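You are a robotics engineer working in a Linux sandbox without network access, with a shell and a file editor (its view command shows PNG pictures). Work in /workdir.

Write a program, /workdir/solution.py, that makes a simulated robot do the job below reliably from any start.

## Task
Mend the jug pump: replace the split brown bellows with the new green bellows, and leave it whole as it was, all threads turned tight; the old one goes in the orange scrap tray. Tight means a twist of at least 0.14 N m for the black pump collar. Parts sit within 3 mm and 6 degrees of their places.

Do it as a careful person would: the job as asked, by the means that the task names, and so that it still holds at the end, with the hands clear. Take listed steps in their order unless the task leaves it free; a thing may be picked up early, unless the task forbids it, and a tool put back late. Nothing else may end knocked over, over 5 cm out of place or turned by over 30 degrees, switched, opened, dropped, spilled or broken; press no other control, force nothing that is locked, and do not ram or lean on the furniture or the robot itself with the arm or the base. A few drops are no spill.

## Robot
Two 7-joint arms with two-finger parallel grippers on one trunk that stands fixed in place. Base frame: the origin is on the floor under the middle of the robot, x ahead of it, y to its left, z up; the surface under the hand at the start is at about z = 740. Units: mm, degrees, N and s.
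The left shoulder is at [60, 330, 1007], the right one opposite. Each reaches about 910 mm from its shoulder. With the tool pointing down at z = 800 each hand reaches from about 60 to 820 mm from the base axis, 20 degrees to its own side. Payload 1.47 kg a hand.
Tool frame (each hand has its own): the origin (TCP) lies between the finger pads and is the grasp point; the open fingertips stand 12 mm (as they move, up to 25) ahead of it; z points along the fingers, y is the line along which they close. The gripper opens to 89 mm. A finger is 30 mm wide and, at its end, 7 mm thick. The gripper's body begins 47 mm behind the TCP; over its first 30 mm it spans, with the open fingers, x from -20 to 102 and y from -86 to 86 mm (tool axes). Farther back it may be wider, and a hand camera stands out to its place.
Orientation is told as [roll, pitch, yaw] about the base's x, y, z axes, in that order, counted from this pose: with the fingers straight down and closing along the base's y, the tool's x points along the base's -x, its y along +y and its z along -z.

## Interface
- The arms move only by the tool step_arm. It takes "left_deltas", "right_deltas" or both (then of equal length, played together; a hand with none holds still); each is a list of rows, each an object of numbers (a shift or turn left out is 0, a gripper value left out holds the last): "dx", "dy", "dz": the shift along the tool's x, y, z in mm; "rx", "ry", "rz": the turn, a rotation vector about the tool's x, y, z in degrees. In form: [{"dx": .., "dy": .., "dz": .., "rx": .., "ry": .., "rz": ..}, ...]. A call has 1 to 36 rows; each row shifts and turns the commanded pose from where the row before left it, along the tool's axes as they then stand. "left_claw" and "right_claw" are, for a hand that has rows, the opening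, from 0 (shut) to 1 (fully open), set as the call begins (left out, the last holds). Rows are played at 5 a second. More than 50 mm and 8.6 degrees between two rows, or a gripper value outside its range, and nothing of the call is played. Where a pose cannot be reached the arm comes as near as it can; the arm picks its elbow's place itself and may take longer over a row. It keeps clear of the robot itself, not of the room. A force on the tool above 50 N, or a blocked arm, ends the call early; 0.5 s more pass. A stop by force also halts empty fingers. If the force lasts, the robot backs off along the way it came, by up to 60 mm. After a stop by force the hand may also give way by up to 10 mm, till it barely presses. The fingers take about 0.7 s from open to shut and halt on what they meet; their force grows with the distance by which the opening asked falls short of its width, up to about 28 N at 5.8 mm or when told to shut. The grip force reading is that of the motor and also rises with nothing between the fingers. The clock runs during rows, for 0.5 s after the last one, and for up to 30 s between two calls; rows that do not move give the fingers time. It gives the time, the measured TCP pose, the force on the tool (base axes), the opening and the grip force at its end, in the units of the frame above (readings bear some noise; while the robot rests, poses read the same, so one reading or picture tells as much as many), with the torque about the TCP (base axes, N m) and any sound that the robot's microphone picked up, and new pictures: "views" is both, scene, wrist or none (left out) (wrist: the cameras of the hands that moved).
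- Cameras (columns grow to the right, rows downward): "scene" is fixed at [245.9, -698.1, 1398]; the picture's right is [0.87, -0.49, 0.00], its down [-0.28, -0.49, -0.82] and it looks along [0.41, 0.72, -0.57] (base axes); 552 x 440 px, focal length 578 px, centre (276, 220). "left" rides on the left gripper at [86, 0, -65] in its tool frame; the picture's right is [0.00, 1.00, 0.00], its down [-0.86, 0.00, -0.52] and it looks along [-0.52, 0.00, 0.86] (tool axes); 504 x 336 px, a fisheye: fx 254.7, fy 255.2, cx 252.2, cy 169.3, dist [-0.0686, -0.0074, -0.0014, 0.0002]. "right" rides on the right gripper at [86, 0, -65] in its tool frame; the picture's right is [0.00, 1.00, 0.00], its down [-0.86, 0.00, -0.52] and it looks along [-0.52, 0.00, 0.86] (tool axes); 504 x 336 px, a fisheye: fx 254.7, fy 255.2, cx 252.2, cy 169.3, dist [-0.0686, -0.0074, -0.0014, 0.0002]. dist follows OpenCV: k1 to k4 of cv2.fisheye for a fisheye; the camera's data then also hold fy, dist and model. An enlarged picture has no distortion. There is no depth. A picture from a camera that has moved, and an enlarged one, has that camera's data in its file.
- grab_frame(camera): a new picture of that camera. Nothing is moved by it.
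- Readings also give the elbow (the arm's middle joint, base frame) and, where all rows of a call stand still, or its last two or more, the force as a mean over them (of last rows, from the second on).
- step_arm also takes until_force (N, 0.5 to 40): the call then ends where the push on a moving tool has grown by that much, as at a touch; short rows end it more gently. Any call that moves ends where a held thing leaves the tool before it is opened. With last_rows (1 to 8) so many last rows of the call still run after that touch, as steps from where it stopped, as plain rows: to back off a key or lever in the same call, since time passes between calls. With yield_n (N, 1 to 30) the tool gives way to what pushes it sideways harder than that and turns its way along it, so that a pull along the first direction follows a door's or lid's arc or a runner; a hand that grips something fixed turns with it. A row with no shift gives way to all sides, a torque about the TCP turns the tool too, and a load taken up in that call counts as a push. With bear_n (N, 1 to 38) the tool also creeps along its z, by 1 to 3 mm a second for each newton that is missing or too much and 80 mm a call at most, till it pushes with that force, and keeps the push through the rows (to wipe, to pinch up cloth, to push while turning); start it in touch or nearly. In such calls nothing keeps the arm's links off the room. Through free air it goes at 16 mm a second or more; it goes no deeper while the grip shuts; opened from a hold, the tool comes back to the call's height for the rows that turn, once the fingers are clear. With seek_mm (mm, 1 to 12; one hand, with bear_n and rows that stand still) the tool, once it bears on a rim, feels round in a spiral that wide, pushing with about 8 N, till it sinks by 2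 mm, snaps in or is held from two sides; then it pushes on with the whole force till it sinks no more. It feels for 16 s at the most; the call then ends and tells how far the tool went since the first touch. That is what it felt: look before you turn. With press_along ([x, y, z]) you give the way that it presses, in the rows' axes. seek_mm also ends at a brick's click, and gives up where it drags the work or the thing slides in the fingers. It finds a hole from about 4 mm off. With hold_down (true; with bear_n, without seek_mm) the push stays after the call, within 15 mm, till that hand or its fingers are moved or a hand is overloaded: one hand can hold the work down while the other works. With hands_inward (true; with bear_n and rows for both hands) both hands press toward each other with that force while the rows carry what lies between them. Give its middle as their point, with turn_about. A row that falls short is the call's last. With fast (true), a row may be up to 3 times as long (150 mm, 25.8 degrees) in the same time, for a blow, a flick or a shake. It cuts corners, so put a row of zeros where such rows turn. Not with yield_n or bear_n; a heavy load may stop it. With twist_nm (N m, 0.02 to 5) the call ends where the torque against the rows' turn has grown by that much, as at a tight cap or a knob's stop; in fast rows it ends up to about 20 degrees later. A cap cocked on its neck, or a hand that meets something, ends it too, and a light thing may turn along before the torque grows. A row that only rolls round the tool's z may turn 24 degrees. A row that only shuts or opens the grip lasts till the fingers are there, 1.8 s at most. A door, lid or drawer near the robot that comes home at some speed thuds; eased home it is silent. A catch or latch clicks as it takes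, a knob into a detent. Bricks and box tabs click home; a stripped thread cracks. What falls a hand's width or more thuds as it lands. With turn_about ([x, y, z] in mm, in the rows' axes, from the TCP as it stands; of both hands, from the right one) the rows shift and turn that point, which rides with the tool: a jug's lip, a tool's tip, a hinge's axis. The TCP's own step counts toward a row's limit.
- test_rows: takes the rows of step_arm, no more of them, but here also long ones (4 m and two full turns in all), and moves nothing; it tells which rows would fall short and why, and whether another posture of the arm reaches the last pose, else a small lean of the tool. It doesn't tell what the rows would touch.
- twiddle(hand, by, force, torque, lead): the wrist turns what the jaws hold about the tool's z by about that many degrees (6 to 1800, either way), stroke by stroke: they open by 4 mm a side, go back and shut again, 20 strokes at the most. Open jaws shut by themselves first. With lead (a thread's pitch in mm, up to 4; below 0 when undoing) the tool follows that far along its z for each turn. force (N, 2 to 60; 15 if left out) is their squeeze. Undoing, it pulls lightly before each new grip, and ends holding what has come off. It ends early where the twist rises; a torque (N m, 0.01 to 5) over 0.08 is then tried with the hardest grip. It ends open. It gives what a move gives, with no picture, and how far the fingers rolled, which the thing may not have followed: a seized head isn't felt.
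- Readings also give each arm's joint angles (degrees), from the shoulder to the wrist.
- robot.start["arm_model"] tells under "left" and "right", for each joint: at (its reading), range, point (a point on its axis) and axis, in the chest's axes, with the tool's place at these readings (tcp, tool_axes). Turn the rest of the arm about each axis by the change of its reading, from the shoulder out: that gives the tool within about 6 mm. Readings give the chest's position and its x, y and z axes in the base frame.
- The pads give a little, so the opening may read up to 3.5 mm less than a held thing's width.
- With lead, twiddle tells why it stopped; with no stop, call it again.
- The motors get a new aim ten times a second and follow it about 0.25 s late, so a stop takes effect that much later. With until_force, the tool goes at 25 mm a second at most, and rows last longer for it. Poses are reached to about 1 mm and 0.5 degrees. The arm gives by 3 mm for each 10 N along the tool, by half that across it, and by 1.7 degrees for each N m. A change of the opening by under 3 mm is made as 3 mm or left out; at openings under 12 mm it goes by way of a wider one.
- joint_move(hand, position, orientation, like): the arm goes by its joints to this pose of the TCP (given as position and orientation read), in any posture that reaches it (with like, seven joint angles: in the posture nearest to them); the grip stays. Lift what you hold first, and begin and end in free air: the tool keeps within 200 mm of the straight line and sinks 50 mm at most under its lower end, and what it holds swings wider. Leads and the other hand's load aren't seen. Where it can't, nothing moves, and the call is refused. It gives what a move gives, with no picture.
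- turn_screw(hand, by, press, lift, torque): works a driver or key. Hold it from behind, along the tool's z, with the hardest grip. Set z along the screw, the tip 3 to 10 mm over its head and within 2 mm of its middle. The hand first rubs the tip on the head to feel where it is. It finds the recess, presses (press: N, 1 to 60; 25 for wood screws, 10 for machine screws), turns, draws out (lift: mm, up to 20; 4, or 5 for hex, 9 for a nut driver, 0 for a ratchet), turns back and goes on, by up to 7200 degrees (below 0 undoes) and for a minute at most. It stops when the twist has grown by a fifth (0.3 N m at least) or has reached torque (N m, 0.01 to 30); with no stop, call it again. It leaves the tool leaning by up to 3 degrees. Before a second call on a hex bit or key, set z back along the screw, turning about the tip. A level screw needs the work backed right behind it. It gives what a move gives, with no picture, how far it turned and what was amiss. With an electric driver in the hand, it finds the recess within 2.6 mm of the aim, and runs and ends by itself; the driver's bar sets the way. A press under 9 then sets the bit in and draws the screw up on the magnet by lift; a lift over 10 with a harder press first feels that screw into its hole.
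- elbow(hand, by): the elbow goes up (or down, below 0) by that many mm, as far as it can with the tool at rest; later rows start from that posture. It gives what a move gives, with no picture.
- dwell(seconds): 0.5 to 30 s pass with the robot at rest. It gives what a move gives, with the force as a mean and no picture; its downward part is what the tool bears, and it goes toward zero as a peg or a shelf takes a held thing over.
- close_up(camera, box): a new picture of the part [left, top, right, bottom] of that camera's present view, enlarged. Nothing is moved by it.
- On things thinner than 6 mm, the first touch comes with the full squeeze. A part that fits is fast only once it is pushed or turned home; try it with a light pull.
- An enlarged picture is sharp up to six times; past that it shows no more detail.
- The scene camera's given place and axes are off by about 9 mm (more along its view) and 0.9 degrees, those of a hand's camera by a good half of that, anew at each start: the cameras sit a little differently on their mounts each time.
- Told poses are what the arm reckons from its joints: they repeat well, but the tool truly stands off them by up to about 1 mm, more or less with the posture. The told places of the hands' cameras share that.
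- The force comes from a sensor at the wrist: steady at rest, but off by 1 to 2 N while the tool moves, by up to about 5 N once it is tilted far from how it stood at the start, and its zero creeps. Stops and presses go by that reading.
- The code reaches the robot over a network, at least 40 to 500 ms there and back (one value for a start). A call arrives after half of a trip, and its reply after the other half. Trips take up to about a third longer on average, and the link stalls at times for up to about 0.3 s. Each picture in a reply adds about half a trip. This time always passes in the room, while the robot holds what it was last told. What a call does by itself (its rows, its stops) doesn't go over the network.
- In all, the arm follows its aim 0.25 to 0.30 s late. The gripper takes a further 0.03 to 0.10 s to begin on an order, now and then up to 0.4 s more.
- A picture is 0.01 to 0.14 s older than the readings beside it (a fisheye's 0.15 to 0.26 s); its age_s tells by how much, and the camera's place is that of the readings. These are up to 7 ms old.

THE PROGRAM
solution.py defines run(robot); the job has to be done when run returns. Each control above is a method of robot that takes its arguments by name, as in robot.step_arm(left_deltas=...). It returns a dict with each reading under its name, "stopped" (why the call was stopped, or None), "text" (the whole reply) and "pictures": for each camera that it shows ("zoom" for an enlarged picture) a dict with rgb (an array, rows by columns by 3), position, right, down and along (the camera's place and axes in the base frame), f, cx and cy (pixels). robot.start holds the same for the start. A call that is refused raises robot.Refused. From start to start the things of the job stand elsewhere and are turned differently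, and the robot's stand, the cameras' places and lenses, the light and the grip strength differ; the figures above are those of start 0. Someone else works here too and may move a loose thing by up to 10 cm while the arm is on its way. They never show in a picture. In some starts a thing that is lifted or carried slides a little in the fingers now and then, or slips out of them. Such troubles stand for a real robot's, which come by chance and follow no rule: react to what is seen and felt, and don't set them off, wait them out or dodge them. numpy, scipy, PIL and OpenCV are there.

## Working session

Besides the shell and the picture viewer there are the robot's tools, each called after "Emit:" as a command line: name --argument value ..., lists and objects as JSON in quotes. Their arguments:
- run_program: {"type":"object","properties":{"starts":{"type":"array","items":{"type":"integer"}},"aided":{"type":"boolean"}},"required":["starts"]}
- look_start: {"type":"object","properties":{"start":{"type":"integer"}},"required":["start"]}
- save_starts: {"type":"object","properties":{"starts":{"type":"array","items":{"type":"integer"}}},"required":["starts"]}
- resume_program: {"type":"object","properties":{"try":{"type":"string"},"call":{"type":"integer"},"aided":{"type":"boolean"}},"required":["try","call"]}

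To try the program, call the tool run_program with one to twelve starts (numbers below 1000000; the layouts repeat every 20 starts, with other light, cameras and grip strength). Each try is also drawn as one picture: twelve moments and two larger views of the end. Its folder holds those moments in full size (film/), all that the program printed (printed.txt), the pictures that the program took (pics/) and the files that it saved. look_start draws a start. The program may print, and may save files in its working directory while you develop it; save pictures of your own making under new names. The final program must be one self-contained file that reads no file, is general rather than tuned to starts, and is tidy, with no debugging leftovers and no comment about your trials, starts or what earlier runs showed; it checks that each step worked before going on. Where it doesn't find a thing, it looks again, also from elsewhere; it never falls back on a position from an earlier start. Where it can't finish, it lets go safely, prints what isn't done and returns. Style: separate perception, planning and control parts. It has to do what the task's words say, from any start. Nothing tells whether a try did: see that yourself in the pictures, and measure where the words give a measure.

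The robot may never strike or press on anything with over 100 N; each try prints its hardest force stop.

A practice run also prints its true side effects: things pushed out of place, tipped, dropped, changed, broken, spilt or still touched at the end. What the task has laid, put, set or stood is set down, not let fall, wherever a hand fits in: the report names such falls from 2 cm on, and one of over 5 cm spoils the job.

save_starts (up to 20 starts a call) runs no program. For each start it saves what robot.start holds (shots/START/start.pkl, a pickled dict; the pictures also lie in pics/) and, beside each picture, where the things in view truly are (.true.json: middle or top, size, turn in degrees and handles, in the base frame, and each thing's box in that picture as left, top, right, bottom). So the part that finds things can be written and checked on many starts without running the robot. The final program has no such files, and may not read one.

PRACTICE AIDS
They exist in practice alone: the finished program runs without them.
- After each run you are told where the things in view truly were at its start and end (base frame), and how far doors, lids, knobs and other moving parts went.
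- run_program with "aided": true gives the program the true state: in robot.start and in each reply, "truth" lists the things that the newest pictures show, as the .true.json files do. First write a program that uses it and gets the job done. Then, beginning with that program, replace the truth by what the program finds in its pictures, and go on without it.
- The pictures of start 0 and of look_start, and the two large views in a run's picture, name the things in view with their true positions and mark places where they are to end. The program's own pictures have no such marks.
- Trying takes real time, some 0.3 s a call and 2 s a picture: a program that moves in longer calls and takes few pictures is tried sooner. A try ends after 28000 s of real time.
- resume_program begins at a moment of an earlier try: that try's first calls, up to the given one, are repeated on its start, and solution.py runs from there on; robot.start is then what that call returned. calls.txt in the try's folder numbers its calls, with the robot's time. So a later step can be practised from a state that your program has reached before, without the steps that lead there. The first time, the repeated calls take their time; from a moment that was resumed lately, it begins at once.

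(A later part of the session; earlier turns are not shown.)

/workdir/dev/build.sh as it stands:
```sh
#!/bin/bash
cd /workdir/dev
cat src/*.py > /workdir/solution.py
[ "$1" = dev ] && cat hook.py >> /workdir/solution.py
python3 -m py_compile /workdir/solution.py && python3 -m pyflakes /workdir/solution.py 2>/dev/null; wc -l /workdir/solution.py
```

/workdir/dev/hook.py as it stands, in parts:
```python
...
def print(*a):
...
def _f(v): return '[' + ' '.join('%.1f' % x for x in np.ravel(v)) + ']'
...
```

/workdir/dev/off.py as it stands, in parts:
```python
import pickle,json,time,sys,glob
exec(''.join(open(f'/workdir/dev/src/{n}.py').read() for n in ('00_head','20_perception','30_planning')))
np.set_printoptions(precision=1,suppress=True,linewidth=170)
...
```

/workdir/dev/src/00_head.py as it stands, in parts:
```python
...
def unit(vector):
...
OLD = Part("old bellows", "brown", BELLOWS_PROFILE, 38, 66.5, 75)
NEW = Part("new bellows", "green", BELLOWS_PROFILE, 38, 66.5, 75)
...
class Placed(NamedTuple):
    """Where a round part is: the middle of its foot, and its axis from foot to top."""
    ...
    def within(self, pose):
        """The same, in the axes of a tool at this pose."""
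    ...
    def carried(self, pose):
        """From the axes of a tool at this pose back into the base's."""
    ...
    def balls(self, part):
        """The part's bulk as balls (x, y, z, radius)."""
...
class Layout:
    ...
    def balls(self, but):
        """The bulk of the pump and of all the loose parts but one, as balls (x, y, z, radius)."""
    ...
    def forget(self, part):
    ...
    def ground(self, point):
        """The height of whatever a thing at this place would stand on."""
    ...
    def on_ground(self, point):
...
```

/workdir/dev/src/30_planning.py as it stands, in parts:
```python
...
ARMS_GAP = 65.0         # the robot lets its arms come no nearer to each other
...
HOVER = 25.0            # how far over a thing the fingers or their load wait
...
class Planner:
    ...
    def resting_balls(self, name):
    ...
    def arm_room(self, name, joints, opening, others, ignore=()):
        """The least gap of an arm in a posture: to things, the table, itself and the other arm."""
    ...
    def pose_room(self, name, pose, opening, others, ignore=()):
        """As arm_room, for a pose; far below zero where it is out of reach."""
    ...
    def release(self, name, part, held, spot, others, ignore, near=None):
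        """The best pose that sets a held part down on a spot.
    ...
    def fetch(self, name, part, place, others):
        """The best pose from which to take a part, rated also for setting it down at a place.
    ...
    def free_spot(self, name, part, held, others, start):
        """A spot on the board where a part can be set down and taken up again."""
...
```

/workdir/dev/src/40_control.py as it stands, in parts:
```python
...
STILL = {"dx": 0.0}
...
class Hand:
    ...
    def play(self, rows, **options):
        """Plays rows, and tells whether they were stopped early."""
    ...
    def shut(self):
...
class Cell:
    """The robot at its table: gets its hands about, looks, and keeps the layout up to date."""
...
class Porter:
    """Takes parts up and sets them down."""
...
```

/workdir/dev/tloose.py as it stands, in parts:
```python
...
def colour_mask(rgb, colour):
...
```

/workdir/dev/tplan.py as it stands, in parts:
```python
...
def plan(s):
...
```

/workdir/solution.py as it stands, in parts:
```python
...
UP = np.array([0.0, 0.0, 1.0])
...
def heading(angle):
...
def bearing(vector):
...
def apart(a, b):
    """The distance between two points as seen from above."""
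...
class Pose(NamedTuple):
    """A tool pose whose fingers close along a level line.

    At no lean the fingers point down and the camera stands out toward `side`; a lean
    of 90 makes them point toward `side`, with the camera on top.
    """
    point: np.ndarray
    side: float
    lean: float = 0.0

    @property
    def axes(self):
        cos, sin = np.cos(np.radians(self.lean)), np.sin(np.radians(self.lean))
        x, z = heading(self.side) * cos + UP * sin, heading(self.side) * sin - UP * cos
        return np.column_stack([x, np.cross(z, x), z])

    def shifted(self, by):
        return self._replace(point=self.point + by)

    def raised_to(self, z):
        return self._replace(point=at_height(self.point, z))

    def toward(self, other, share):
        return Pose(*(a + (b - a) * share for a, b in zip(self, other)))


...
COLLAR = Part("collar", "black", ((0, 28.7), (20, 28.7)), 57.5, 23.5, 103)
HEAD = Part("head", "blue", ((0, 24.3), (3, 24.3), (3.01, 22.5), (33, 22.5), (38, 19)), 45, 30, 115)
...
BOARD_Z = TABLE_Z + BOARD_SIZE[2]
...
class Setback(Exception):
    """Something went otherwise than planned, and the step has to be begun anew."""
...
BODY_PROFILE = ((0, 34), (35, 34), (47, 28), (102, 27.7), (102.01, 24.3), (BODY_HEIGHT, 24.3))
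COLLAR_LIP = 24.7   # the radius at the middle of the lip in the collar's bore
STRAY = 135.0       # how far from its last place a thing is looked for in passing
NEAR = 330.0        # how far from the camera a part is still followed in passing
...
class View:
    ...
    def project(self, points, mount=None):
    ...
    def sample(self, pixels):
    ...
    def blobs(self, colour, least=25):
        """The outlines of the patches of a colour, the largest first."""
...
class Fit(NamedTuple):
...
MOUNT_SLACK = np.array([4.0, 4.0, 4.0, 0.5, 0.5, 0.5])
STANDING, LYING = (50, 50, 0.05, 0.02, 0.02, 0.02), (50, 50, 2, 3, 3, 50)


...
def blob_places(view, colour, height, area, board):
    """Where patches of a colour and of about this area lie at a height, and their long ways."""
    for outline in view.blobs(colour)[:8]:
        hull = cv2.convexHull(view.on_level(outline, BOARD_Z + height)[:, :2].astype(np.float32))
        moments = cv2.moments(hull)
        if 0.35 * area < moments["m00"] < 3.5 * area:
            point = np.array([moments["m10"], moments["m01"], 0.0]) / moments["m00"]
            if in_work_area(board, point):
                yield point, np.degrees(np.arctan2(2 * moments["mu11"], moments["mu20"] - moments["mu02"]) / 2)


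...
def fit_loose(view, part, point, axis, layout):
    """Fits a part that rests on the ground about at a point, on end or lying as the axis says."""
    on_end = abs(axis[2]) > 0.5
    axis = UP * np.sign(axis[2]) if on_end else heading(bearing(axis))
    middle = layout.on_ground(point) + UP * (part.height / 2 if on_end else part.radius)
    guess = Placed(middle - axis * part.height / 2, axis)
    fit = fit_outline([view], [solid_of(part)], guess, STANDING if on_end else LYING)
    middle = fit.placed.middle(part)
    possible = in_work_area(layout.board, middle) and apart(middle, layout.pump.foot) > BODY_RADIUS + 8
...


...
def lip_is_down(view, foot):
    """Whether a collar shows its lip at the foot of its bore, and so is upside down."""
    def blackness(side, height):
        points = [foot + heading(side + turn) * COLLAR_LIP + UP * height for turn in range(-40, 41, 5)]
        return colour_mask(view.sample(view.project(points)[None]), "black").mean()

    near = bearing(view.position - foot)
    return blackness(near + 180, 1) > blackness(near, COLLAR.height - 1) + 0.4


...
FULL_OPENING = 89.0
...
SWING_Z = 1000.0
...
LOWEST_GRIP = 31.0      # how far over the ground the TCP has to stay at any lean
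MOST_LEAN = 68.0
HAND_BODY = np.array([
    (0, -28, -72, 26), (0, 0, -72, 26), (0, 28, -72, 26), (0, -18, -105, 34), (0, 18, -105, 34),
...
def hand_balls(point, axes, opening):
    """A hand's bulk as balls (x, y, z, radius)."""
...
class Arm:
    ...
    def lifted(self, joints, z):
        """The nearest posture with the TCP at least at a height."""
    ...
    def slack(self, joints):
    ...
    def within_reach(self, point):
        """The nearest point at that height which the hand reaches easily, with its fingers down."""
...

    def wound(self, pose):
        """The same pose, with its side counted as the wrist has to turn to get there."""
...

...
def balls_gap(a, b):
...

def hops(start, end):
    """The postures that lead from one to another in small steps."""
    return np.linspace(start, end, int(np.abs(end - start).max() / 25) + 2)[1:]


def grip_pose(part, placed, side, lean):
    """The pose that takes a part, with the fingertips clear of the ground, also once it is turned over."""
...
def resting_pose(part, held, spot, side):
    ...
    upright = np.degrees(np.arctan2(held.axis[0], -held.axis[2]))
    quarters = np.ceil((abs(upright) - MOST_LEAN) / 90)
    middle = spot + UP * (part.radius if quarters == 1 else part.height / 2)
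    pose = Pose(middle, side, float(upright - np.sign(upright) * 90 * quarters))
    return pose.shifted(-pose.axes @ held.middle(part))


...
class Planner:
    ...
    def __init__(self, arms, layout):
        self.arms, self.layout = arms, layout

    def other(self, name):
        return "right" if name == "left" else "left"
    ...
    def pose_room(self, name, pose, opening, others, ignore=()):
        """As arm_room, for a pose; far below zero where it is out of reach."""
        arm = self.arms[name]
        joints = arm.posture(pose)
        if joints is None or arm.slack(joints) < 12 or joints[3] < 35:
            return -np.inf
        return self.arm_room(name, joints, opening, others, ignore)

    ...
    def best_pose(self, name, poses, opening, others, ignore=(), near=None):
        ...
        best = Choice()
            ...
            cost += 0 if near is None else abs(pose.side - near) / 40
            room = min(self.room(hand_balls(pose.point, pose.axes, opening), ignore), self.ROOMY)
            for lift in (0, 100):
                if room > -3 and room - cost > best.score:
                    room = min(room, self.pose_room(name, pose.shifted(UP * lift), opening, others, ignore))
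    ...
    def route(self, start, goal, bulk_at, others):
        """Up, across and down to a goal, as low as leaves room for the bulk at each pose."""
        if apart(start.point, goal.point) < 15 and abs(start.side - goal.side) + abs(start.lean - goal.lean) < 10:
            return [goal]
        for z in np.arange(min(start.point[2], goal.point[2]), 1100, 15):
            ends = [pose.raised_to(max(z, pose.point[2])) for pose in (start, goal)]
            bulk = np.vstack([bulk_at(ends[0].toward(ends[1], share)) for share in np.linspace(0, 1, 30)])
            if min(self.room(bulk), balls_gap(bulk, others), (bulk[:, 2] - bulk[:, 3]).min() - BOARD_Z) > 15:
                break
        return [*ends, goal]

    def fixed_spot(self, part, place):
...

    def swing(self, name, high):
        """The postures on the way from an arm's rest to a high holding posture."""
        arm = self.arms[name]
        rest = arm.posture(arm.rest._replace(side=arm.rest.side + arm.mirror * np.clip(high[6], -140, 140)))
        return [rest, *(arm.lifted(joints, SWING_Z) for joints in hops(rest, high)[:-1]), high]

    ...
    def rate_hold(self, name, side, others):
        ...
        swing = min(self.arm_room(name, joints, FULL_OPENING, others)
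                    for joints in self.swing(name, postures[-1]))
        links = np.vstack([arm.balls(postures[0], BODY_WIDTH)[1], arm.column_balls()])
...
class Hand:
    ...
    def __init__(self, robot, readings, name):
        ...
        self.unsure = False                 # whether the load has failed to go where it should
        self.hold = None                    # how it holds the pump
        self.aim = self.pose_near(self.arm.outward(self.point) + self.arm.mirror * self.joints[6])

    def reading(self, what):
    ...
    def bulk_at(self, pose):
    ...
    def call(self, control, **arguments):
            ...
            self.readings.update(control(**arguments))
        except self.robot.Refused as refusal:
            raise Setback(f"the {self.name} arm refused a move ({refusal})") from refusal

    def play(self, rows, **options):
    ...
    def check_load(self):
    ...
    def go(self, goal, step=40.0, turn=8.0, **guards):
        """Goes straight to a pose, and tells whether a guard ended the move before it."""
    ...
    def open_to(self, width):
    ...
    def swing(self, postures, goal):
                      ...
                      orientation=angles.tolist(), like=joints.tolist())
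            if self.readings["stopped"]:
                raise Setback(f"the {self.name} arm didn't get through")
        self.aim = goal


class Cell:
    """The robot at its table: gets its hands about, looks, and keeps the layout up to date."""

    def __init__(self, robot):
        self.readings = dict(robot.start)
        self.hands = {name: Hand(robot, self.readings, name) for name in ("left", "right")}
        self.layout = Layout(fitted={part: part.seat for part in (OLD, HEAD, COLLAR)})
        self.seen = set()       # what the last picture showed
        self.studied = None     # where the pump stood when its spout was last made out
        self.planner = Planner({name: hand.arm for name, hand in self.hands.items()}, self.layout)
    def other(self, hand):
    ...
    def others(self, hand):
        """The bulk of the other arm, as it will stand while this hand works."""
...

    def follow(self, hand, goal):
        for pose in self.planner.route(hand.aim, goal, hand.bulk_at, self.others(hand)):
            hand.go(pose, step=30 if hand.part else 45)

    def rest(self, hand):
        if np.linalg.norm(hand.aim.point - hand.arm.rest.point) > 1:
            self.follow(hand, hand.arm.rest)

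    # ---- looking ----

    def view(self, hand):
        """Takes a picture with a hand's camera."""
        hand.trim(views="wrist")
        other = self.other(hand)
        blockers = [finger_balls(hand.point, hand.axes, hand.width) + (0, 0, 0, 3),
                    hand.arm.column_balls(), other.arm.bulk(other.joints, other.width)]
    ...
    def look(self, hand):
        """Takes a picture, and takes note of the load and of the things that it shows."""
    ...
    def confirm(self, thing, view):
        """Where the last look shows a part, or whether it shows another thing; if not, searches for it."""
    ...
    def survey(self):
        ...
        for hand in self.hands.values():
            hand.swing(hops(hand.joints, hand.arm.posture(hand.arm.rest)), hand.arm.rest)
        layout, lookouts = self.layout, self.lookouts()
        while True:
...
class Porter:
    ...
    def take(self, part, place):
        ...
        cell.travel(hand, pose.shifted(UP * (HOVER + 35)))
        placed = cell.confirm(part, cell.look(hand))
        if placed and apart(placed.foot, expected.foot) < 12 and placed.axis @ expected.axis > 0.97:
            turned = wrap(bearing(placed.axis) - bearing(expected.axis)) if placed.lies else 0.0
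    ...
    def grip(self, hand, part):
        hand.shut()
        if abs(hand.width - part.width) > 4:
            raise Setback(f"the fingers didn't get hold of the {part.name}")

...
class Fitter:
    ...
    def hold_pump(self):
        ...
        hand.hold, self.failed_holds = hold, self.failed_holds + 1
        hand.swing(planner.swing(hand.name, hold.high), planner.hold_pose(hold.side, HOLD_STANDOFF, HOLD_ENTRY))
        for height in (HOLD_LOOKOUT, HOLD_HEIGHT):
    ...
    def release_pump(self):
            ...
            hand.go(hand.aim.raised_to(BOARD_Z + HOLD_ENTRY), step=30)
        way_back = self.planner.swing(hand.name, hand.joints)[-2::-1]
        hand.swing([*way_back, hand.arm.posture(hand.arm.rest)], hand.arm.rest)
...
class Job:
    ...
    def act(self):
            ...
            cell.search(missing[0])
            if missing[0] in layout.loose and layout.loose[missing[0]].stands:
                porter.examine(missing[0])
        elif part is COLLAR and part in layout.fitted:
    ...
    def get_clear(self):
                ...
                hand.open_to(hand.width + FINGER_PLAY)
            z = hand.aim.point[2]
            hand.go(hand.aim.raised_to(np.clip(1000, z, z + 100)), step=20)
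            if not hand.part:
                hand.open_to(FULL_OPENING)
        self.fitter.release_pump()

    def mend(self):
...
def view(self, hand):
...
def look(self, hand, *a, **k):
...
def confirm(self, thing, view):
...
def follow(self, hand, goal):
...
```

View /workdir/pics/fp.png

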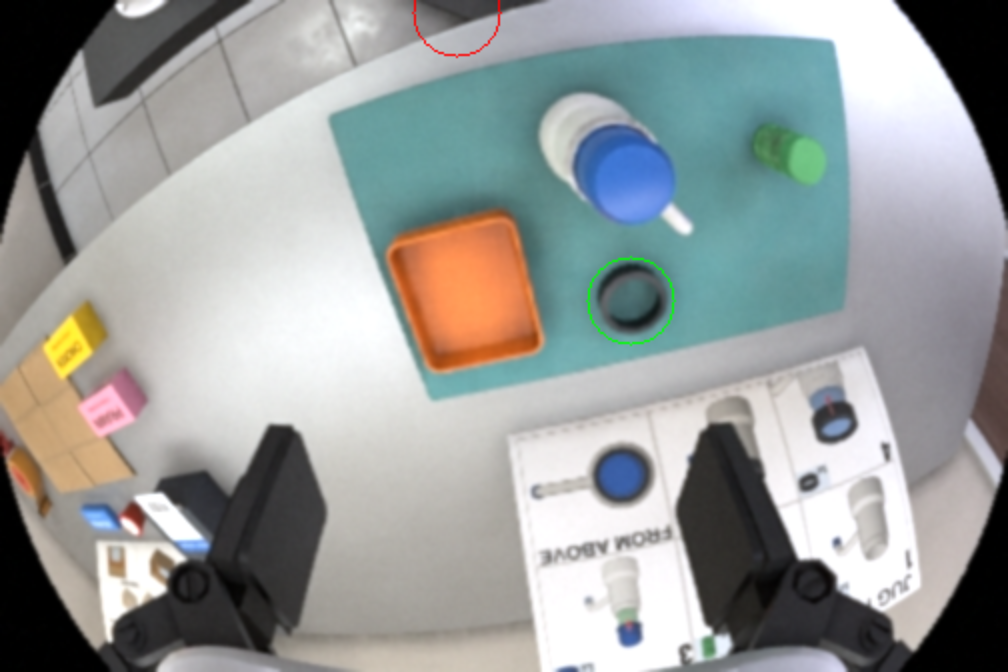

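```bash
cd /workdir/dev && cp -r src src_021 && cat > p.py <<'E'
import sys
def sub(f,a,b,n=1):
    p=f'/workdir/dev/src/{f}.py'; s=open(p).read()
    assert s.count(a)==n,(f,s.count(a),a[:70])
    open(p,'w').write(s.replace(a,b))
H,PE,PL,C='00_head','20_perception','30_planning','40_control'
E
cat > ed1.py <<'E'
from p import *
sub(H,'''    def shifted(self, by):''','''    @property
    def leans(self):
        return abs(self.lean) > 15

    def is_near(self, other, within):
        turn = abs(self.side - other.side) + abs(self.lean - other.lean)
        return apart(self.point, other.point) < within and turn < 10

    def shifted(self, by):''')
# perception
sub(PE,'''COLLAR_LIP = 24.7   # the radius at the middle of the lip in the collar's bore
''','''COLLAR_LIP = 24.6   # the radius halfway between the collar's bore and the lip at its top
''')
sub(PE,'''    for outline in view.blobs(colour)[:8]:
''','''    whole = [outline for outline in view.blobs(colour) if np.all((outline > 1) & (outline < view.size - 2))]
    for outline in whole[:8]:
''')
sub(PE,'''STANDING, LYING = (50, 50, 0.05, 0.02, 0.02, 0.02), (50, 50, 2, 3, 3, 50)
''','''STANDING, UPSIDE_DOWN, LYING = (50, 50, 0.05, 0.02, 0.02, 0.02), (50, 50, 0.5, 3, 3, 0.02), (50, 50, 2, 3, 3, 50)
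''')
sub(PE,'''guess, STANDING if on_end else LYING)''','''guess, LYING if not on_end else STANDING if axis[2] > 0 else UPSIDE_DOWN)''')
sub(PE,'''    def blackness(side, height):
        points = [foot + heading(side + turn) * COLLAR_LIP + UP * height for turn in range(-40, 41, 5)]
        return colour_mask(view.sample(view.project(points)[None]), "black").mean()

    near = bearing(view.position - foot)
    return blackness(near + 180, 1) > blackness(near, COLLAR.height - 1) + 0.4
''','''    radii, far = np.arange(19, 28.5, 0.25), bearing(foot - view.position)
    strips = np.array([view.project(foot + heading(far + turn) * radii[:, None]) for turn in range(-30, 31, 5)])
    change = np.linalg.norm(np.gradient(view.sample(strips).mean(axis=0), axis=0), axis=1)
    return radii[change.argmax()] < COLLAR_LIP
''')
# planning
sub(PL,'''MOST_LEAN = 68.0
''','''MOST_LEAN, MOST_LEAN_BACK = 68.0, 40.0
''')
sub(PL,'''    def wound(self, pose):''','''    def overhead(self, pose):
        """The pose over another from which the arm can swing clear of everything on the table."""
        high = pose.raised_to(max(pose.point[2], SWING_Z))
        return high if pose.leans else high._replace(point=self.within_reach(high.point))

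    def swing(self, start, end):
        """The postures that lead from one to another in small steps, high over the table."""
        steps = np.linspace(start, end, int(np.abs(end - start).max() / 25) + 2)
        return [*(self.lifted(joints, SWING_Z) for joints in steps[1:-1]), end]

    def wound(self, pose):''')
sub(PL,'''def hops(start, end):
    """The postures that lead from one to another in small steps."""
    return np.linspace(start, end, int(np.abs(end - start).max() / 25) + 2)[1:]


''','')
sub(PL,'''    pose = Pose(middle, side, float(upright - np.sign(upright) * 90 * quarters))
''','''    lean = float(upright - np.sign(upright) * 90 * quarters)
    pose = Pose(middle, side, max(lean, -MOST_LEAN_BACK))
''')
sub(PL,'''    quarters = np.ceil((abs(upright) - MOST_LEAN) / 90)
''','''    quarters = np.ceil((abs(upright) - (MOST_LEAN if upright > 0 else MOST_LEAN_BACK + 12)) / 90)
''')
sub(PL,'''        self.arms, self.layout = arms, layout
''','''        self.arms, self.layout = arms, layout
        self.barred = []        # the hands and the poses that they have failed to get to
''')
sub(PL,'''        if joints is None or arm.slack(joints) < 12 or joints[3] < 35:
''','''        if joints is None or arm.slack(joints) < 12 or joints[3] < 35 or joints[5] < 20:
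''')
sub(PL,'''        """As arm_room, for a pose; far below zero where it is out of reach."""''','''        """As arm_room, for a pose; far below zero where the elbow or the wrist would be near straight."""''')
sub(PL,'''            room = min(self.room(hand_balls(pose.point, pose.axes, opening), ignore), self.ROOMY)
            for lift in (0, 100):
''','''            if any(hand == name and pose.is_near(goal, 50) for hand, goal in self.barred):
                continue
            room = min(self.room(hand_balls(pose.point, pose.axes, opening), ignore), self.ROOMY)
            for lift in (0, 100, SWING_Z - pose.point[2]) if pose.leans else (0, 100):
''')
sub(PL,'''        if apart(start.point, goal.point) < 15 and abs(start.side - goal.side) + abs(start.lean - goal.lean) < 10:
            return [goal]
        for z in np.arange(min(start.point[2], goal.point[2]), 1100, 15):
            ends = [pose.raised_to(max(z, pose.point[2])) for pose in (start, goal)]
            bulk = np.vstack([bulk_at(ends[0].toward(ends[1], share)) for share in np.linspace(0, 1, 30)])
            if min(self.room(bulk), balls_gap(bulk, others), (bulk[:, 2] - bulk[:, 3]).min() - BOARD_Z) > 15:
                break
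        return [*ends, goal]
''','''        if start.is_near(goal, 15):
            return [goal]
        ways = []
        for z in np.arange(min(start.point[2], goal.point[2], SWING_Z), SWING_Z + 60, 15):
            ends = [pose.raised_to(max(z, pose.point[2])) for pose in (start, goal)]
            bulk = np.vstack([bulk_at(ends[0].toward(ends[1], share)) for share in np.linspace(0, 1, 30)])
            room = min(self.room(bulk), balls_gap(bulk, others), (bulk[:, 2] - bulk[:, 3]).min() - BOARD_Z)
            ways.append((room - z / 100, [*ends, goal]))
            if room > 15:
                return ways[-1][1]
        return max(ways, key=lambda way: way[0])[1]
''')
sub(PL,'''    def swing(self, name, high):
        """The postures on the way from an arm's rest to a high holding posture."""''','''    def swing_in(self, name, high):
        """The postures on the way from an arm's rest to a high holding posture."""''')
sub(PL,'''        return [rest, *(arm.lifted(joints, SWING_Z) for joints in hops(rest, high)[:-1]), high]''','''        return [rest, *arm.swing(rest, high)]''')
sub(PL,'''self.swing(name, postures[-1]))''','''self.swing_in(name, postures[-1]))''')
# control
sub(C,'''        self.hold = None                    # how it holds the pump
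''','''        self.hold = None                    # how it holds the pump
        self.astray = False                 # whether a move has failed, so that its posture may be odd
''')
sub(C,'''        except self.robot.Refused as refusal:
''','''        except self.robot.Refused as refusal:
            self.astray = True
''')
sub(C,'''                self.aim = self.pose
                raise Setback(f"the {self.name} hand didn't get through")''','''                self.aim, self.astray = self.pose, True
                raise Setback(f"the {self.name} hand didn't get through")''')
sub(C,'''            if self.readings["stopped"]:
                raise Setback(f"the {self.name} arm didn't get through")
        self.aim = goal
''','''            if self.readings["stopped"]:
                self.astray = True
                self.check_load()
                raise Setback(f"the {self.name} arm didn't get through")
        self.aim, self.astray = goal, False
        self.check_load()

    def swing_to(self, goal):
        """Goes by the joints to a high pose, in the elbow-up posture."""
        posture = self.arm.posture(goal)
        if posture is None:
            raise Setback(f"the {self.name} arm doesn't reach so far")
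        self.swing(self.arm.swing(self.joints, posture), goal)
''')
sub(C,'''    def follow(self, hand, goal):
        for pose in self.planner.route(hand.aim, goal, hand.bulk_at, self.others(hand)):
            hand.go(pose, step=30 if hand.part else 45)
''','''    def follow(self, hand, goal):
        """Goes over the things to a pose; a leaning hand does so by the joints, lest its wrist flip."""
        try:
            if (hand.aim.leans or goal.leans) and not hand.aim.is_near(goal, 15):
                self.cross(hand, hand.arm.overhead(hand.aim))
                hand.swing_to(hand.arm.overhead(goal))
            self.cross(hand, goal)
        finally:
            if hand.astray:
                self.planner.barred.append((hand.name, goal))

    def cross(self, hand, goal):
        for pose in self.planner.route(hand.aim, goal, hand.bulk_at, self.others(hand)):
            hand.go(pose, step=30 if hand.part else 45)
''')
sub(C,'''            hand.swing(hops(hand.joints, hand.arm.posture(hand.arm.rest)), hand.arm.rest)
''','''            hand.swing_to(hand.arm.rest)
''')
sub(C,'''        if abs(hand.width - part.width) > 4:
            raise Setback(f"the fingers didn't get hold of the {part.name}")''','''        if not part.width - 4 < hand.width < 2 * part.radius + 4:
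            raise Setback(f"the fingers didn't get hold of the {part.name}")''')
sub(C,'''        placed = cell.confirm(part, cell.look(hand))
        if placed and (part, place) == (HEAD, "pump")''','''        placed = (cell.search if hand.unsure else cell.confirm)(part, cell.look(hand))
        if placed and (part, place) == (HEAD, "pump")''')
sub(C,'planner.swing(hand.name, hold.high)','planner.swing_in(hand.name, hold.high)')
sub(C,'self.planner.swing(hand.name, hand.joints)','self.planner.swing_in(hand.name, hand.joints)')
sub(C,'''            if missing[0] in layout.loose and layout.loose[missing[0]].stands:
''','''            if missing[0] in layout.loose:
''')
sub(C,'''            z = hand.aim.point[2]
            hand.go(hand.aim.raised_to(np.clip(1000, z, z + 100)), step=20)
            if not hand.part:
                hand.open_to(FULL_OPENING)
        self.fitter.release_pump()
''','''            if hand.point[2] < SWING_Z - 60:
                hand.go(hand.aim.raised_to(min(hand.aim.point[2] + 100, SWING_Z)), step=20)
            if not hand.part:
                hand.open_to(FULL_OPENING)
        self.fitter.release_pump()
        for hand in self.cell.hands.values():
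            if hand.astray:
                hand.swing_to(hand.arm.rest)
''')
E
python3 ed1.py && ./build.sh && python3 -m pyflakes ../solution.py; cat tloose.py; cat theld.py | head -5
```

```text
1839 /workdir/solution.py
exec(open('/workdir/dev/off.py').read())
K={'collar':'black pump collar','head':'blue pump head','new bellows':'new green bellows','old bellows':'split brown bellows'}
DARK=float(sys.argv[1]); only=sys.argv[2:]
def colour_mask(rgb, colour):
    hsv = cv2.cvtColor(np.ascontiguousarray(rgb, np.float32), cv2.COLOR_RGB2HSV)
    hsv[..., 1] *= np.minimum(hsv[..., 2] / (DARK if colour=='black' else .2), 1.0)
    inside = np.ones(hsv.shape[:2], bool)
    for channel, (low, high) in enumerate(COLOURS[colour]):
        inside &= (hsv[..., channel] >= low) & (hsv[..., channel] <= high)
    return inside
rows=[]; held=[]; fitted=[]
for f in sorted(glob.glob('/workdir/runs/01[78]_start*/v*.pkl')):
    run,n=f.split('/')[-2],int(f[-7:-4])
    try: v,L,d=load(run,n)
    except Exception as e: continue
    if n<11: continue
    for part,pl in L.loose.items():
        t=d['truth'].get(K[part.name])
        if not t or (only and part.name not in only): continue
        c=np.array(t['centre'],float)
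        if apart(c,pl.middle(part))>10: continue
        vb=v.blocked_by(L.pump_balls())
        F=fit_loose(vb,part,pl.middle(part),pl.axis,L)
        e=v.position-c
        rows.append((part.name,run,n,F.support,apart(F.placed.middle(part),c),np.linalg.norm(e),np.degrees(np.arctan2(e[2],np.hypot(*e[:2]))),vb.shows(c[None])[0]))
    t=d['truth'].get(K['collar'])
    if d['part']=='collar' and t:
        part=COLLAR; pose=Pose(*d['pose']); bel=Placed(*d['held']); true=(np.array(t['centre'],float)-pose.point)@pose.axes
        def by_fingers(points):
            local, eye = (points - pose.point) @ pose.axes, (v.position - pose.point) @ pose.axes
            on_pad = eye + (local - eye) * (part.width / 2 / np.maximum(np.abs(local[:, 1:2]), 1e-6))
            return (on_pad[:, 0] > -24) & (on_pad[:, 2] < fingertip_lead(part.width) + 4)
        v.blockers=v.blockers[:0]
        if np.linalg.norm(bel.middle(part)-true)<2: held.append(fit_outline([v],[solid_of(part)],bel.carried(pose),(0.3,1,0.3,.02,.3,.02),(3,1.5),pose.axes,by_fingers).support)
    elif COLLAR in L.fitted and t and apart(d['pose'][0],L.pump.foot)<20:
        solids=pump_solids(L.fitted,(COLLAR,)); F=fit_outline([v],solids,Placed(L.pump.foot),(1,1,6,.02,.02,.02),(6,3,1.5))
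        fitted.append((F.support,F.placed.foot[2]+L.fitted[COLLAR]+10-t['centre'][2]))
P=lambda a,q=(0,10,50,90,100):np.percentile(a,q).round(2).tolist()
for nm in K:
    for lo,hi in ((0,170),(170,260),(260,350),(350,900)):
        R=[r for r in rows if r[0]==nm and lo<=r[5]<hi and r[7]]
        G=[r for r in R if r[3]>.5]
        if G: print(nm,lo,hi,len(R),len(G),'support',P([r[3] for r in R]),'err',P([r[4] for r in G],(50,90,100)))
print('held',P(held)); print('fitted',P([f[0] for f in fitted]),P([f[1] for f in fitted]))
exec(open('/workdir/dev/off.py').read())
K={'collar':'black pump collar','head':'blue pump head','new bellows':'new green bellows','old bellows':'split brown bellows'}
rows=[]
for f in sorted(glob.glob('/workdir/runs/01[78]_start*/v*.pkl')):
    d=pickle.load(open(f,'rb'))
python3.13: No module named pyflakes
```

```bash
cd /workdir/dev && cat > tchain.py <<'E'
__name__='x'
exec(open('tplan.py').read())
import collections
rng=np.random.default_rng(int(sys.argv[1])); N=int(sys.argv[2]); stat=collections.Counter(); swings=[]
def swing_room(P,n,a,b,part,held,oth):
    A=P.arms[n]; qa,qb=A.posture(A.overhead(a)),A.posture(A.overhead(b))
    if qa is None or qb is None: return -99,-99
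    r=99;g=999
    for q in A.swing(qa,qb):
        r=min(r,P.arm_room(n,q,60,oth)); g=min(g,balls_gap(np.vstack(A.balls(q,60)),oth))
    return r,g
for it in range(N):
    s=int(rng.integers(20)); P,L=plan(s); part=[COLLAR,HEAD,HEAD,OLD,NEW][rng.integers(5)]
    L.forget(part)
    while True:
        c=L.pump.foot+heading(rng.uniform(0,360))*rng.uniform(50,190)
        ax=-UP if part in (COLLAR,HEAD) and rng.random()<.6 else heading(rng.uniform(0,360))
        if part is HEAD and abs(ax[2])<.5: ax=unit(ax-UP*.09)
        mid=L.on_ground(c)+UP*(part.height/2 if abs(ax[2])>.5 else part.radius); pl=Placed(mid-ax*part.height/2,ax)
        b=pl.balls(part); b[:,3]-=4
        if P.room(b)>0 and L.ground(c)==BOARD_Z: break
    L.loose[part]=pl; res=None; hist=[]
    for step in range(6):
        pl=L.loose[part]
        if pl.stands: res='ok%d'%step; break
        ch={n:P.fetch(n,part,'pump',P.resting_balls(P.other(n))) for n in P.arms}
        n=max(ch,key=lambda n:ch[n].score); oth=P.resting_balls(P.other(n))
        if not ch[n].pose: res='nograsp'; break
        g=ch[n].pose; held=pl.within(g); L.forget(part)
        try: sp=P.free_spot(n,part,held,oth,g.point)
        except Setback: res='nospot'; break
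        r=P.release(n,part,held,sp,oth,('board',),g.side).pose
        if not r: res='norelease'; break
        sw=swing_room(P,n,g,r,part,held,oth); swings.append(sw)
        hist.append((n[0],round(g.side),round(g.lean),round(r.side),round(r.lean),np.round(sw).tolist()))
        new=held.carried(r)
        if new.stands: new=Placed(sp)
        L.loose[part]=new
    stat[(part.name[:3],res)]+=1
    if not str(res).startswith('ok') or any(h[-1][0]<5 or h[-1][1]<55 for h in hist): print(s,part.name,res,'dpump %.0f'%apart(c,L.pump.foot),c[:2],'room %.0f'%P.room(b,(part,)),hist,flush=True)
print(sorted(stat.items(),key=str)); print(np.percentile(swings,[0,5,25,50],axis=0))
E
(timeout 560 python3 tchain.py 1 45 > c1.txt &) ; timeout 560 python3 tchain.py 2 45 > c2.txt; sleep 10; cat c1.txt c2.txt
```

```text
11 new bellows nograsp dpump 167 [384. -76.] room 7 []
15 new bellows ok1 dpump 103 [359. 150.] room 2 [('r', 114, -35, 6, 55, [31.0, 41.0])]
17 collar nograsp dpump 86 [455. 146.] room 16 []
15 collar ok1 dpump 109 [229. 138.] room 52 [('r', 164, -35, 8, 55, [29.0, 39.0])]
14 old bellows nograsp dpump 69 [424. 191.] room 19 []
5 old bellows ok1 dpump 185 [464. 121.] room 32 [('r', -35, 50, 112, -40, [40.0, 50.0])]
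14 old bellows nograsp dpump 69 [397. 192.] room 21 []
8 collar nograsp dpump 125 [465.  39.] room 25 []
11 new bellows ok2 dpump 97 [341. 152.] room 28 [('r', 135, -20, 3, -20, [44.0, 54.0]), ('r', 3, 50, 123, -40, [13.0, 23.0])]
19 old bellows nograsp dpump 73 [ 494. -134.] room 9 []
[(('col', 'nograsp'), 2), (('col', 'ok1'), 2), (('col', 'ok2'), 6), (('hea', 'ok1'), 3), (('hea', 'ok2'), 16), (('new', 'nograsp'), 1), (('new', 'ok1'), 2), (('new', 'ok2'), 5), (('old', 'nograsp'), 3), (('old', 'ok1'), 3), (('old', 'ok2'), 2)]
[[ 13.  23.]
 [ 41.  51.]
 [ 84. 162.]
 [ 99. 237.]]
1 head ok2 dpump 133 [497.  26.] room 11 [('r', 147, 20, 200, 25, [59.0, 69.0]), ('r', 20, 50, 120, -40, [1.0, 11.0])]
7 collar nograsp dpump 75 [393.  87.] room 8 []
0 head nograsp dpump 57 [559. -12.] room 5 []
5 old bellows ok2 dpump 79 [428.   1.] room 10 [('r', 23, -20, 12, -20, [99.0, 152.0]), ('r', 12, 50, 112, -40, [40.0, 50.0])]
2 old bellows nograsp dpump 86 [482.  26.] room 3 []
11 collar ok2 dpump 115 [409. 203.] room 58 [('r', 42, 0, 122, 0, [8.0, 18.0]), ('r', 122, -35, 22, 55, [-11.0, -1.0])]
7 head nograsp dpump 149 [502. -16.] room 17 []
10 collar ok2 dpump 109 [434.  41.] room 46 [('r', 156, 0, 96, 0, [22.0, 32.0]), ('l', 96, 50, 95, -40, [99.0, 356.0])]
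16 collar ok2 dpump 165 [283. 174.] room 22 [('r', 6, 50, -43, -40, [96.0, 114.0]), ('r', -43, 50, 150, -40, [27.0, 37.0])]
15 new bellows nograsp dpump 110 [392. 132.] room 1 []
[(('col', 'nograsp'), 1), (('col', 'ok1'), 2), (('col', 'ok2'), 9), (('hea', 'nograsp'), 2), (('hea', 'ok1'), 3), (('hea', 'ok2'), 13), (('new', 'nograsp'), 1), (('new', 'ok1'), 2), (('new', 'ok2'), 2), (('old', 'nograsp'), 1), (('old', 'ok1'), 3), (('old', 'ok2'), 6)]
[[-11.  -1.]
 [ 24.  34.]
 [ 79. 120.]
 [ 97. 236.]]
```

```bash
cd /workdir/dev && cat > ed2.py <<'E'
from p import *
sub(PL,'''            for lift in (0, 100, SWING_Z - pose.point[2]) if pose.leans else (0, 100):
                if room > -3 and room - cost > best.score:
                    room = min(room, self.pose_room(name, pose.shifted(UP * lift), opening, others, ignore))
''','''            shunned = others + (0, 0, 0, ARMS_GAP - 15) if pose.leans else others
            for lift in (0, 100, SWING_Z - pose.point[2]) if pose.leans else (0, 100):
                if room > -3 and room - cost > best.score:
                    room = min(room, self.pose_room(name, pose.shifted(UP * lift), opening, shunned, ignore))
''')
E
python3 ed2.py; cat mkf.sh; cat > hook_fault.py <<'E'

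# ---------------- DEV FAULTS ----------------
_PUMPS = {0: (583, -64), 1: (366, 48), 2: (409, -18), 3: (404, -41), 4: (473, 68), 5: (354, -28), 6: (382, 50), 7: (357, 21), 8: (420, -78), 9: (332, -150),
          10: (542, 59), 11: (415, 88), 12: (378, 155), 13: (430, 150), 14: (408, 124), 15: (307, 62), 16: (341, 19), 17: (378, 108), 18: (361, -126), 19: (427, -163)}
_FAULTS = __FAULTS__
_DONE = []
def _due(cell, hand, to):
    if not _DONE: _DONE.append(min(_PUMPS, key=lambda k: apart(_PUMPS[k], cell.studied)))
    for fault in _FAULTS.get(_DONE[0], ()):
        if fault not in _DONE and fault[:2] == (hand.part.name[:3], to):
            _DONE.append(fault); return fault
def _drop(hand, fault):
    print('FAULT', fault, _f(hand.point))
    hand.play([STILL], **{f'{hand.name}_claw': 0.9}); hand.shut(); hand.check_load()
_follow = Cell.follow
def follow(self, hand, goal):
    if hand.part and self.layout.pump:
        fault = _due(self, hand, 'pump' if apart(goal.point, self.layout.pump.foot) < 45 else 'away')
        if fault:
            way = self.planner.route(hand.aim, goal, hand.bulk_at, self.others(hand))
            hand.go(way[0]); hand.go(way[0].toward(way[1], fault[2])); _drop(hand, fault)
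    _follow(self, hand, goal)
Cell.follow = follow
_lower = Porter.lower
def lower(self, hand, pose, depth, tolerance):
    fault = tolerance < 15 and _due(self.cell, hand, 'lower')
    if fault:
        hand.go(pose.shifted(UP * (depth + HOVER - 8))); hand.go(pose.shifted(UP * fault[2]), step=5); _drop(hand, fault)
    _lower(self, hand, pose, depth, tolerance)
Porter.lower = lower
_lift = Porter.lift
def lift(self, hand, part, placed):
    _lift(self, hand, part, placed)
    fault = _due(self.cell, hand, 'lift')
    if fault: _drop(hand, fault)
Porter.lift = lift
E
./mkf.sh "{0:[('col','lift',0)],1:[('hea','lift',0)],2:[('old','lift',0)],3:[('col','lower',60)],4:[('hea','lower',15)],5:[('new','lower',55)],6:[('col','pump',1.0)],7:[('hea','pump',1.0)],10:[('col','pump',0.6)],11:[('new','pump',0.9)],13:[('hea','away',0.1)],14:[('new','pump',1.0)]}"
```

```text
#!/bin/bash
cd /workdir/dev; ./build.sh dev; python3 - "$1" <<'P'
import sys
open('/workdir/solution.py','a').write(open('/workdir/dev/hook_fault.py').read().replace('__FAULTS__',sys.argv[1]))
P
python3 -m py_compile /workdir/solution.py
1936 /workdir/solution.py
```

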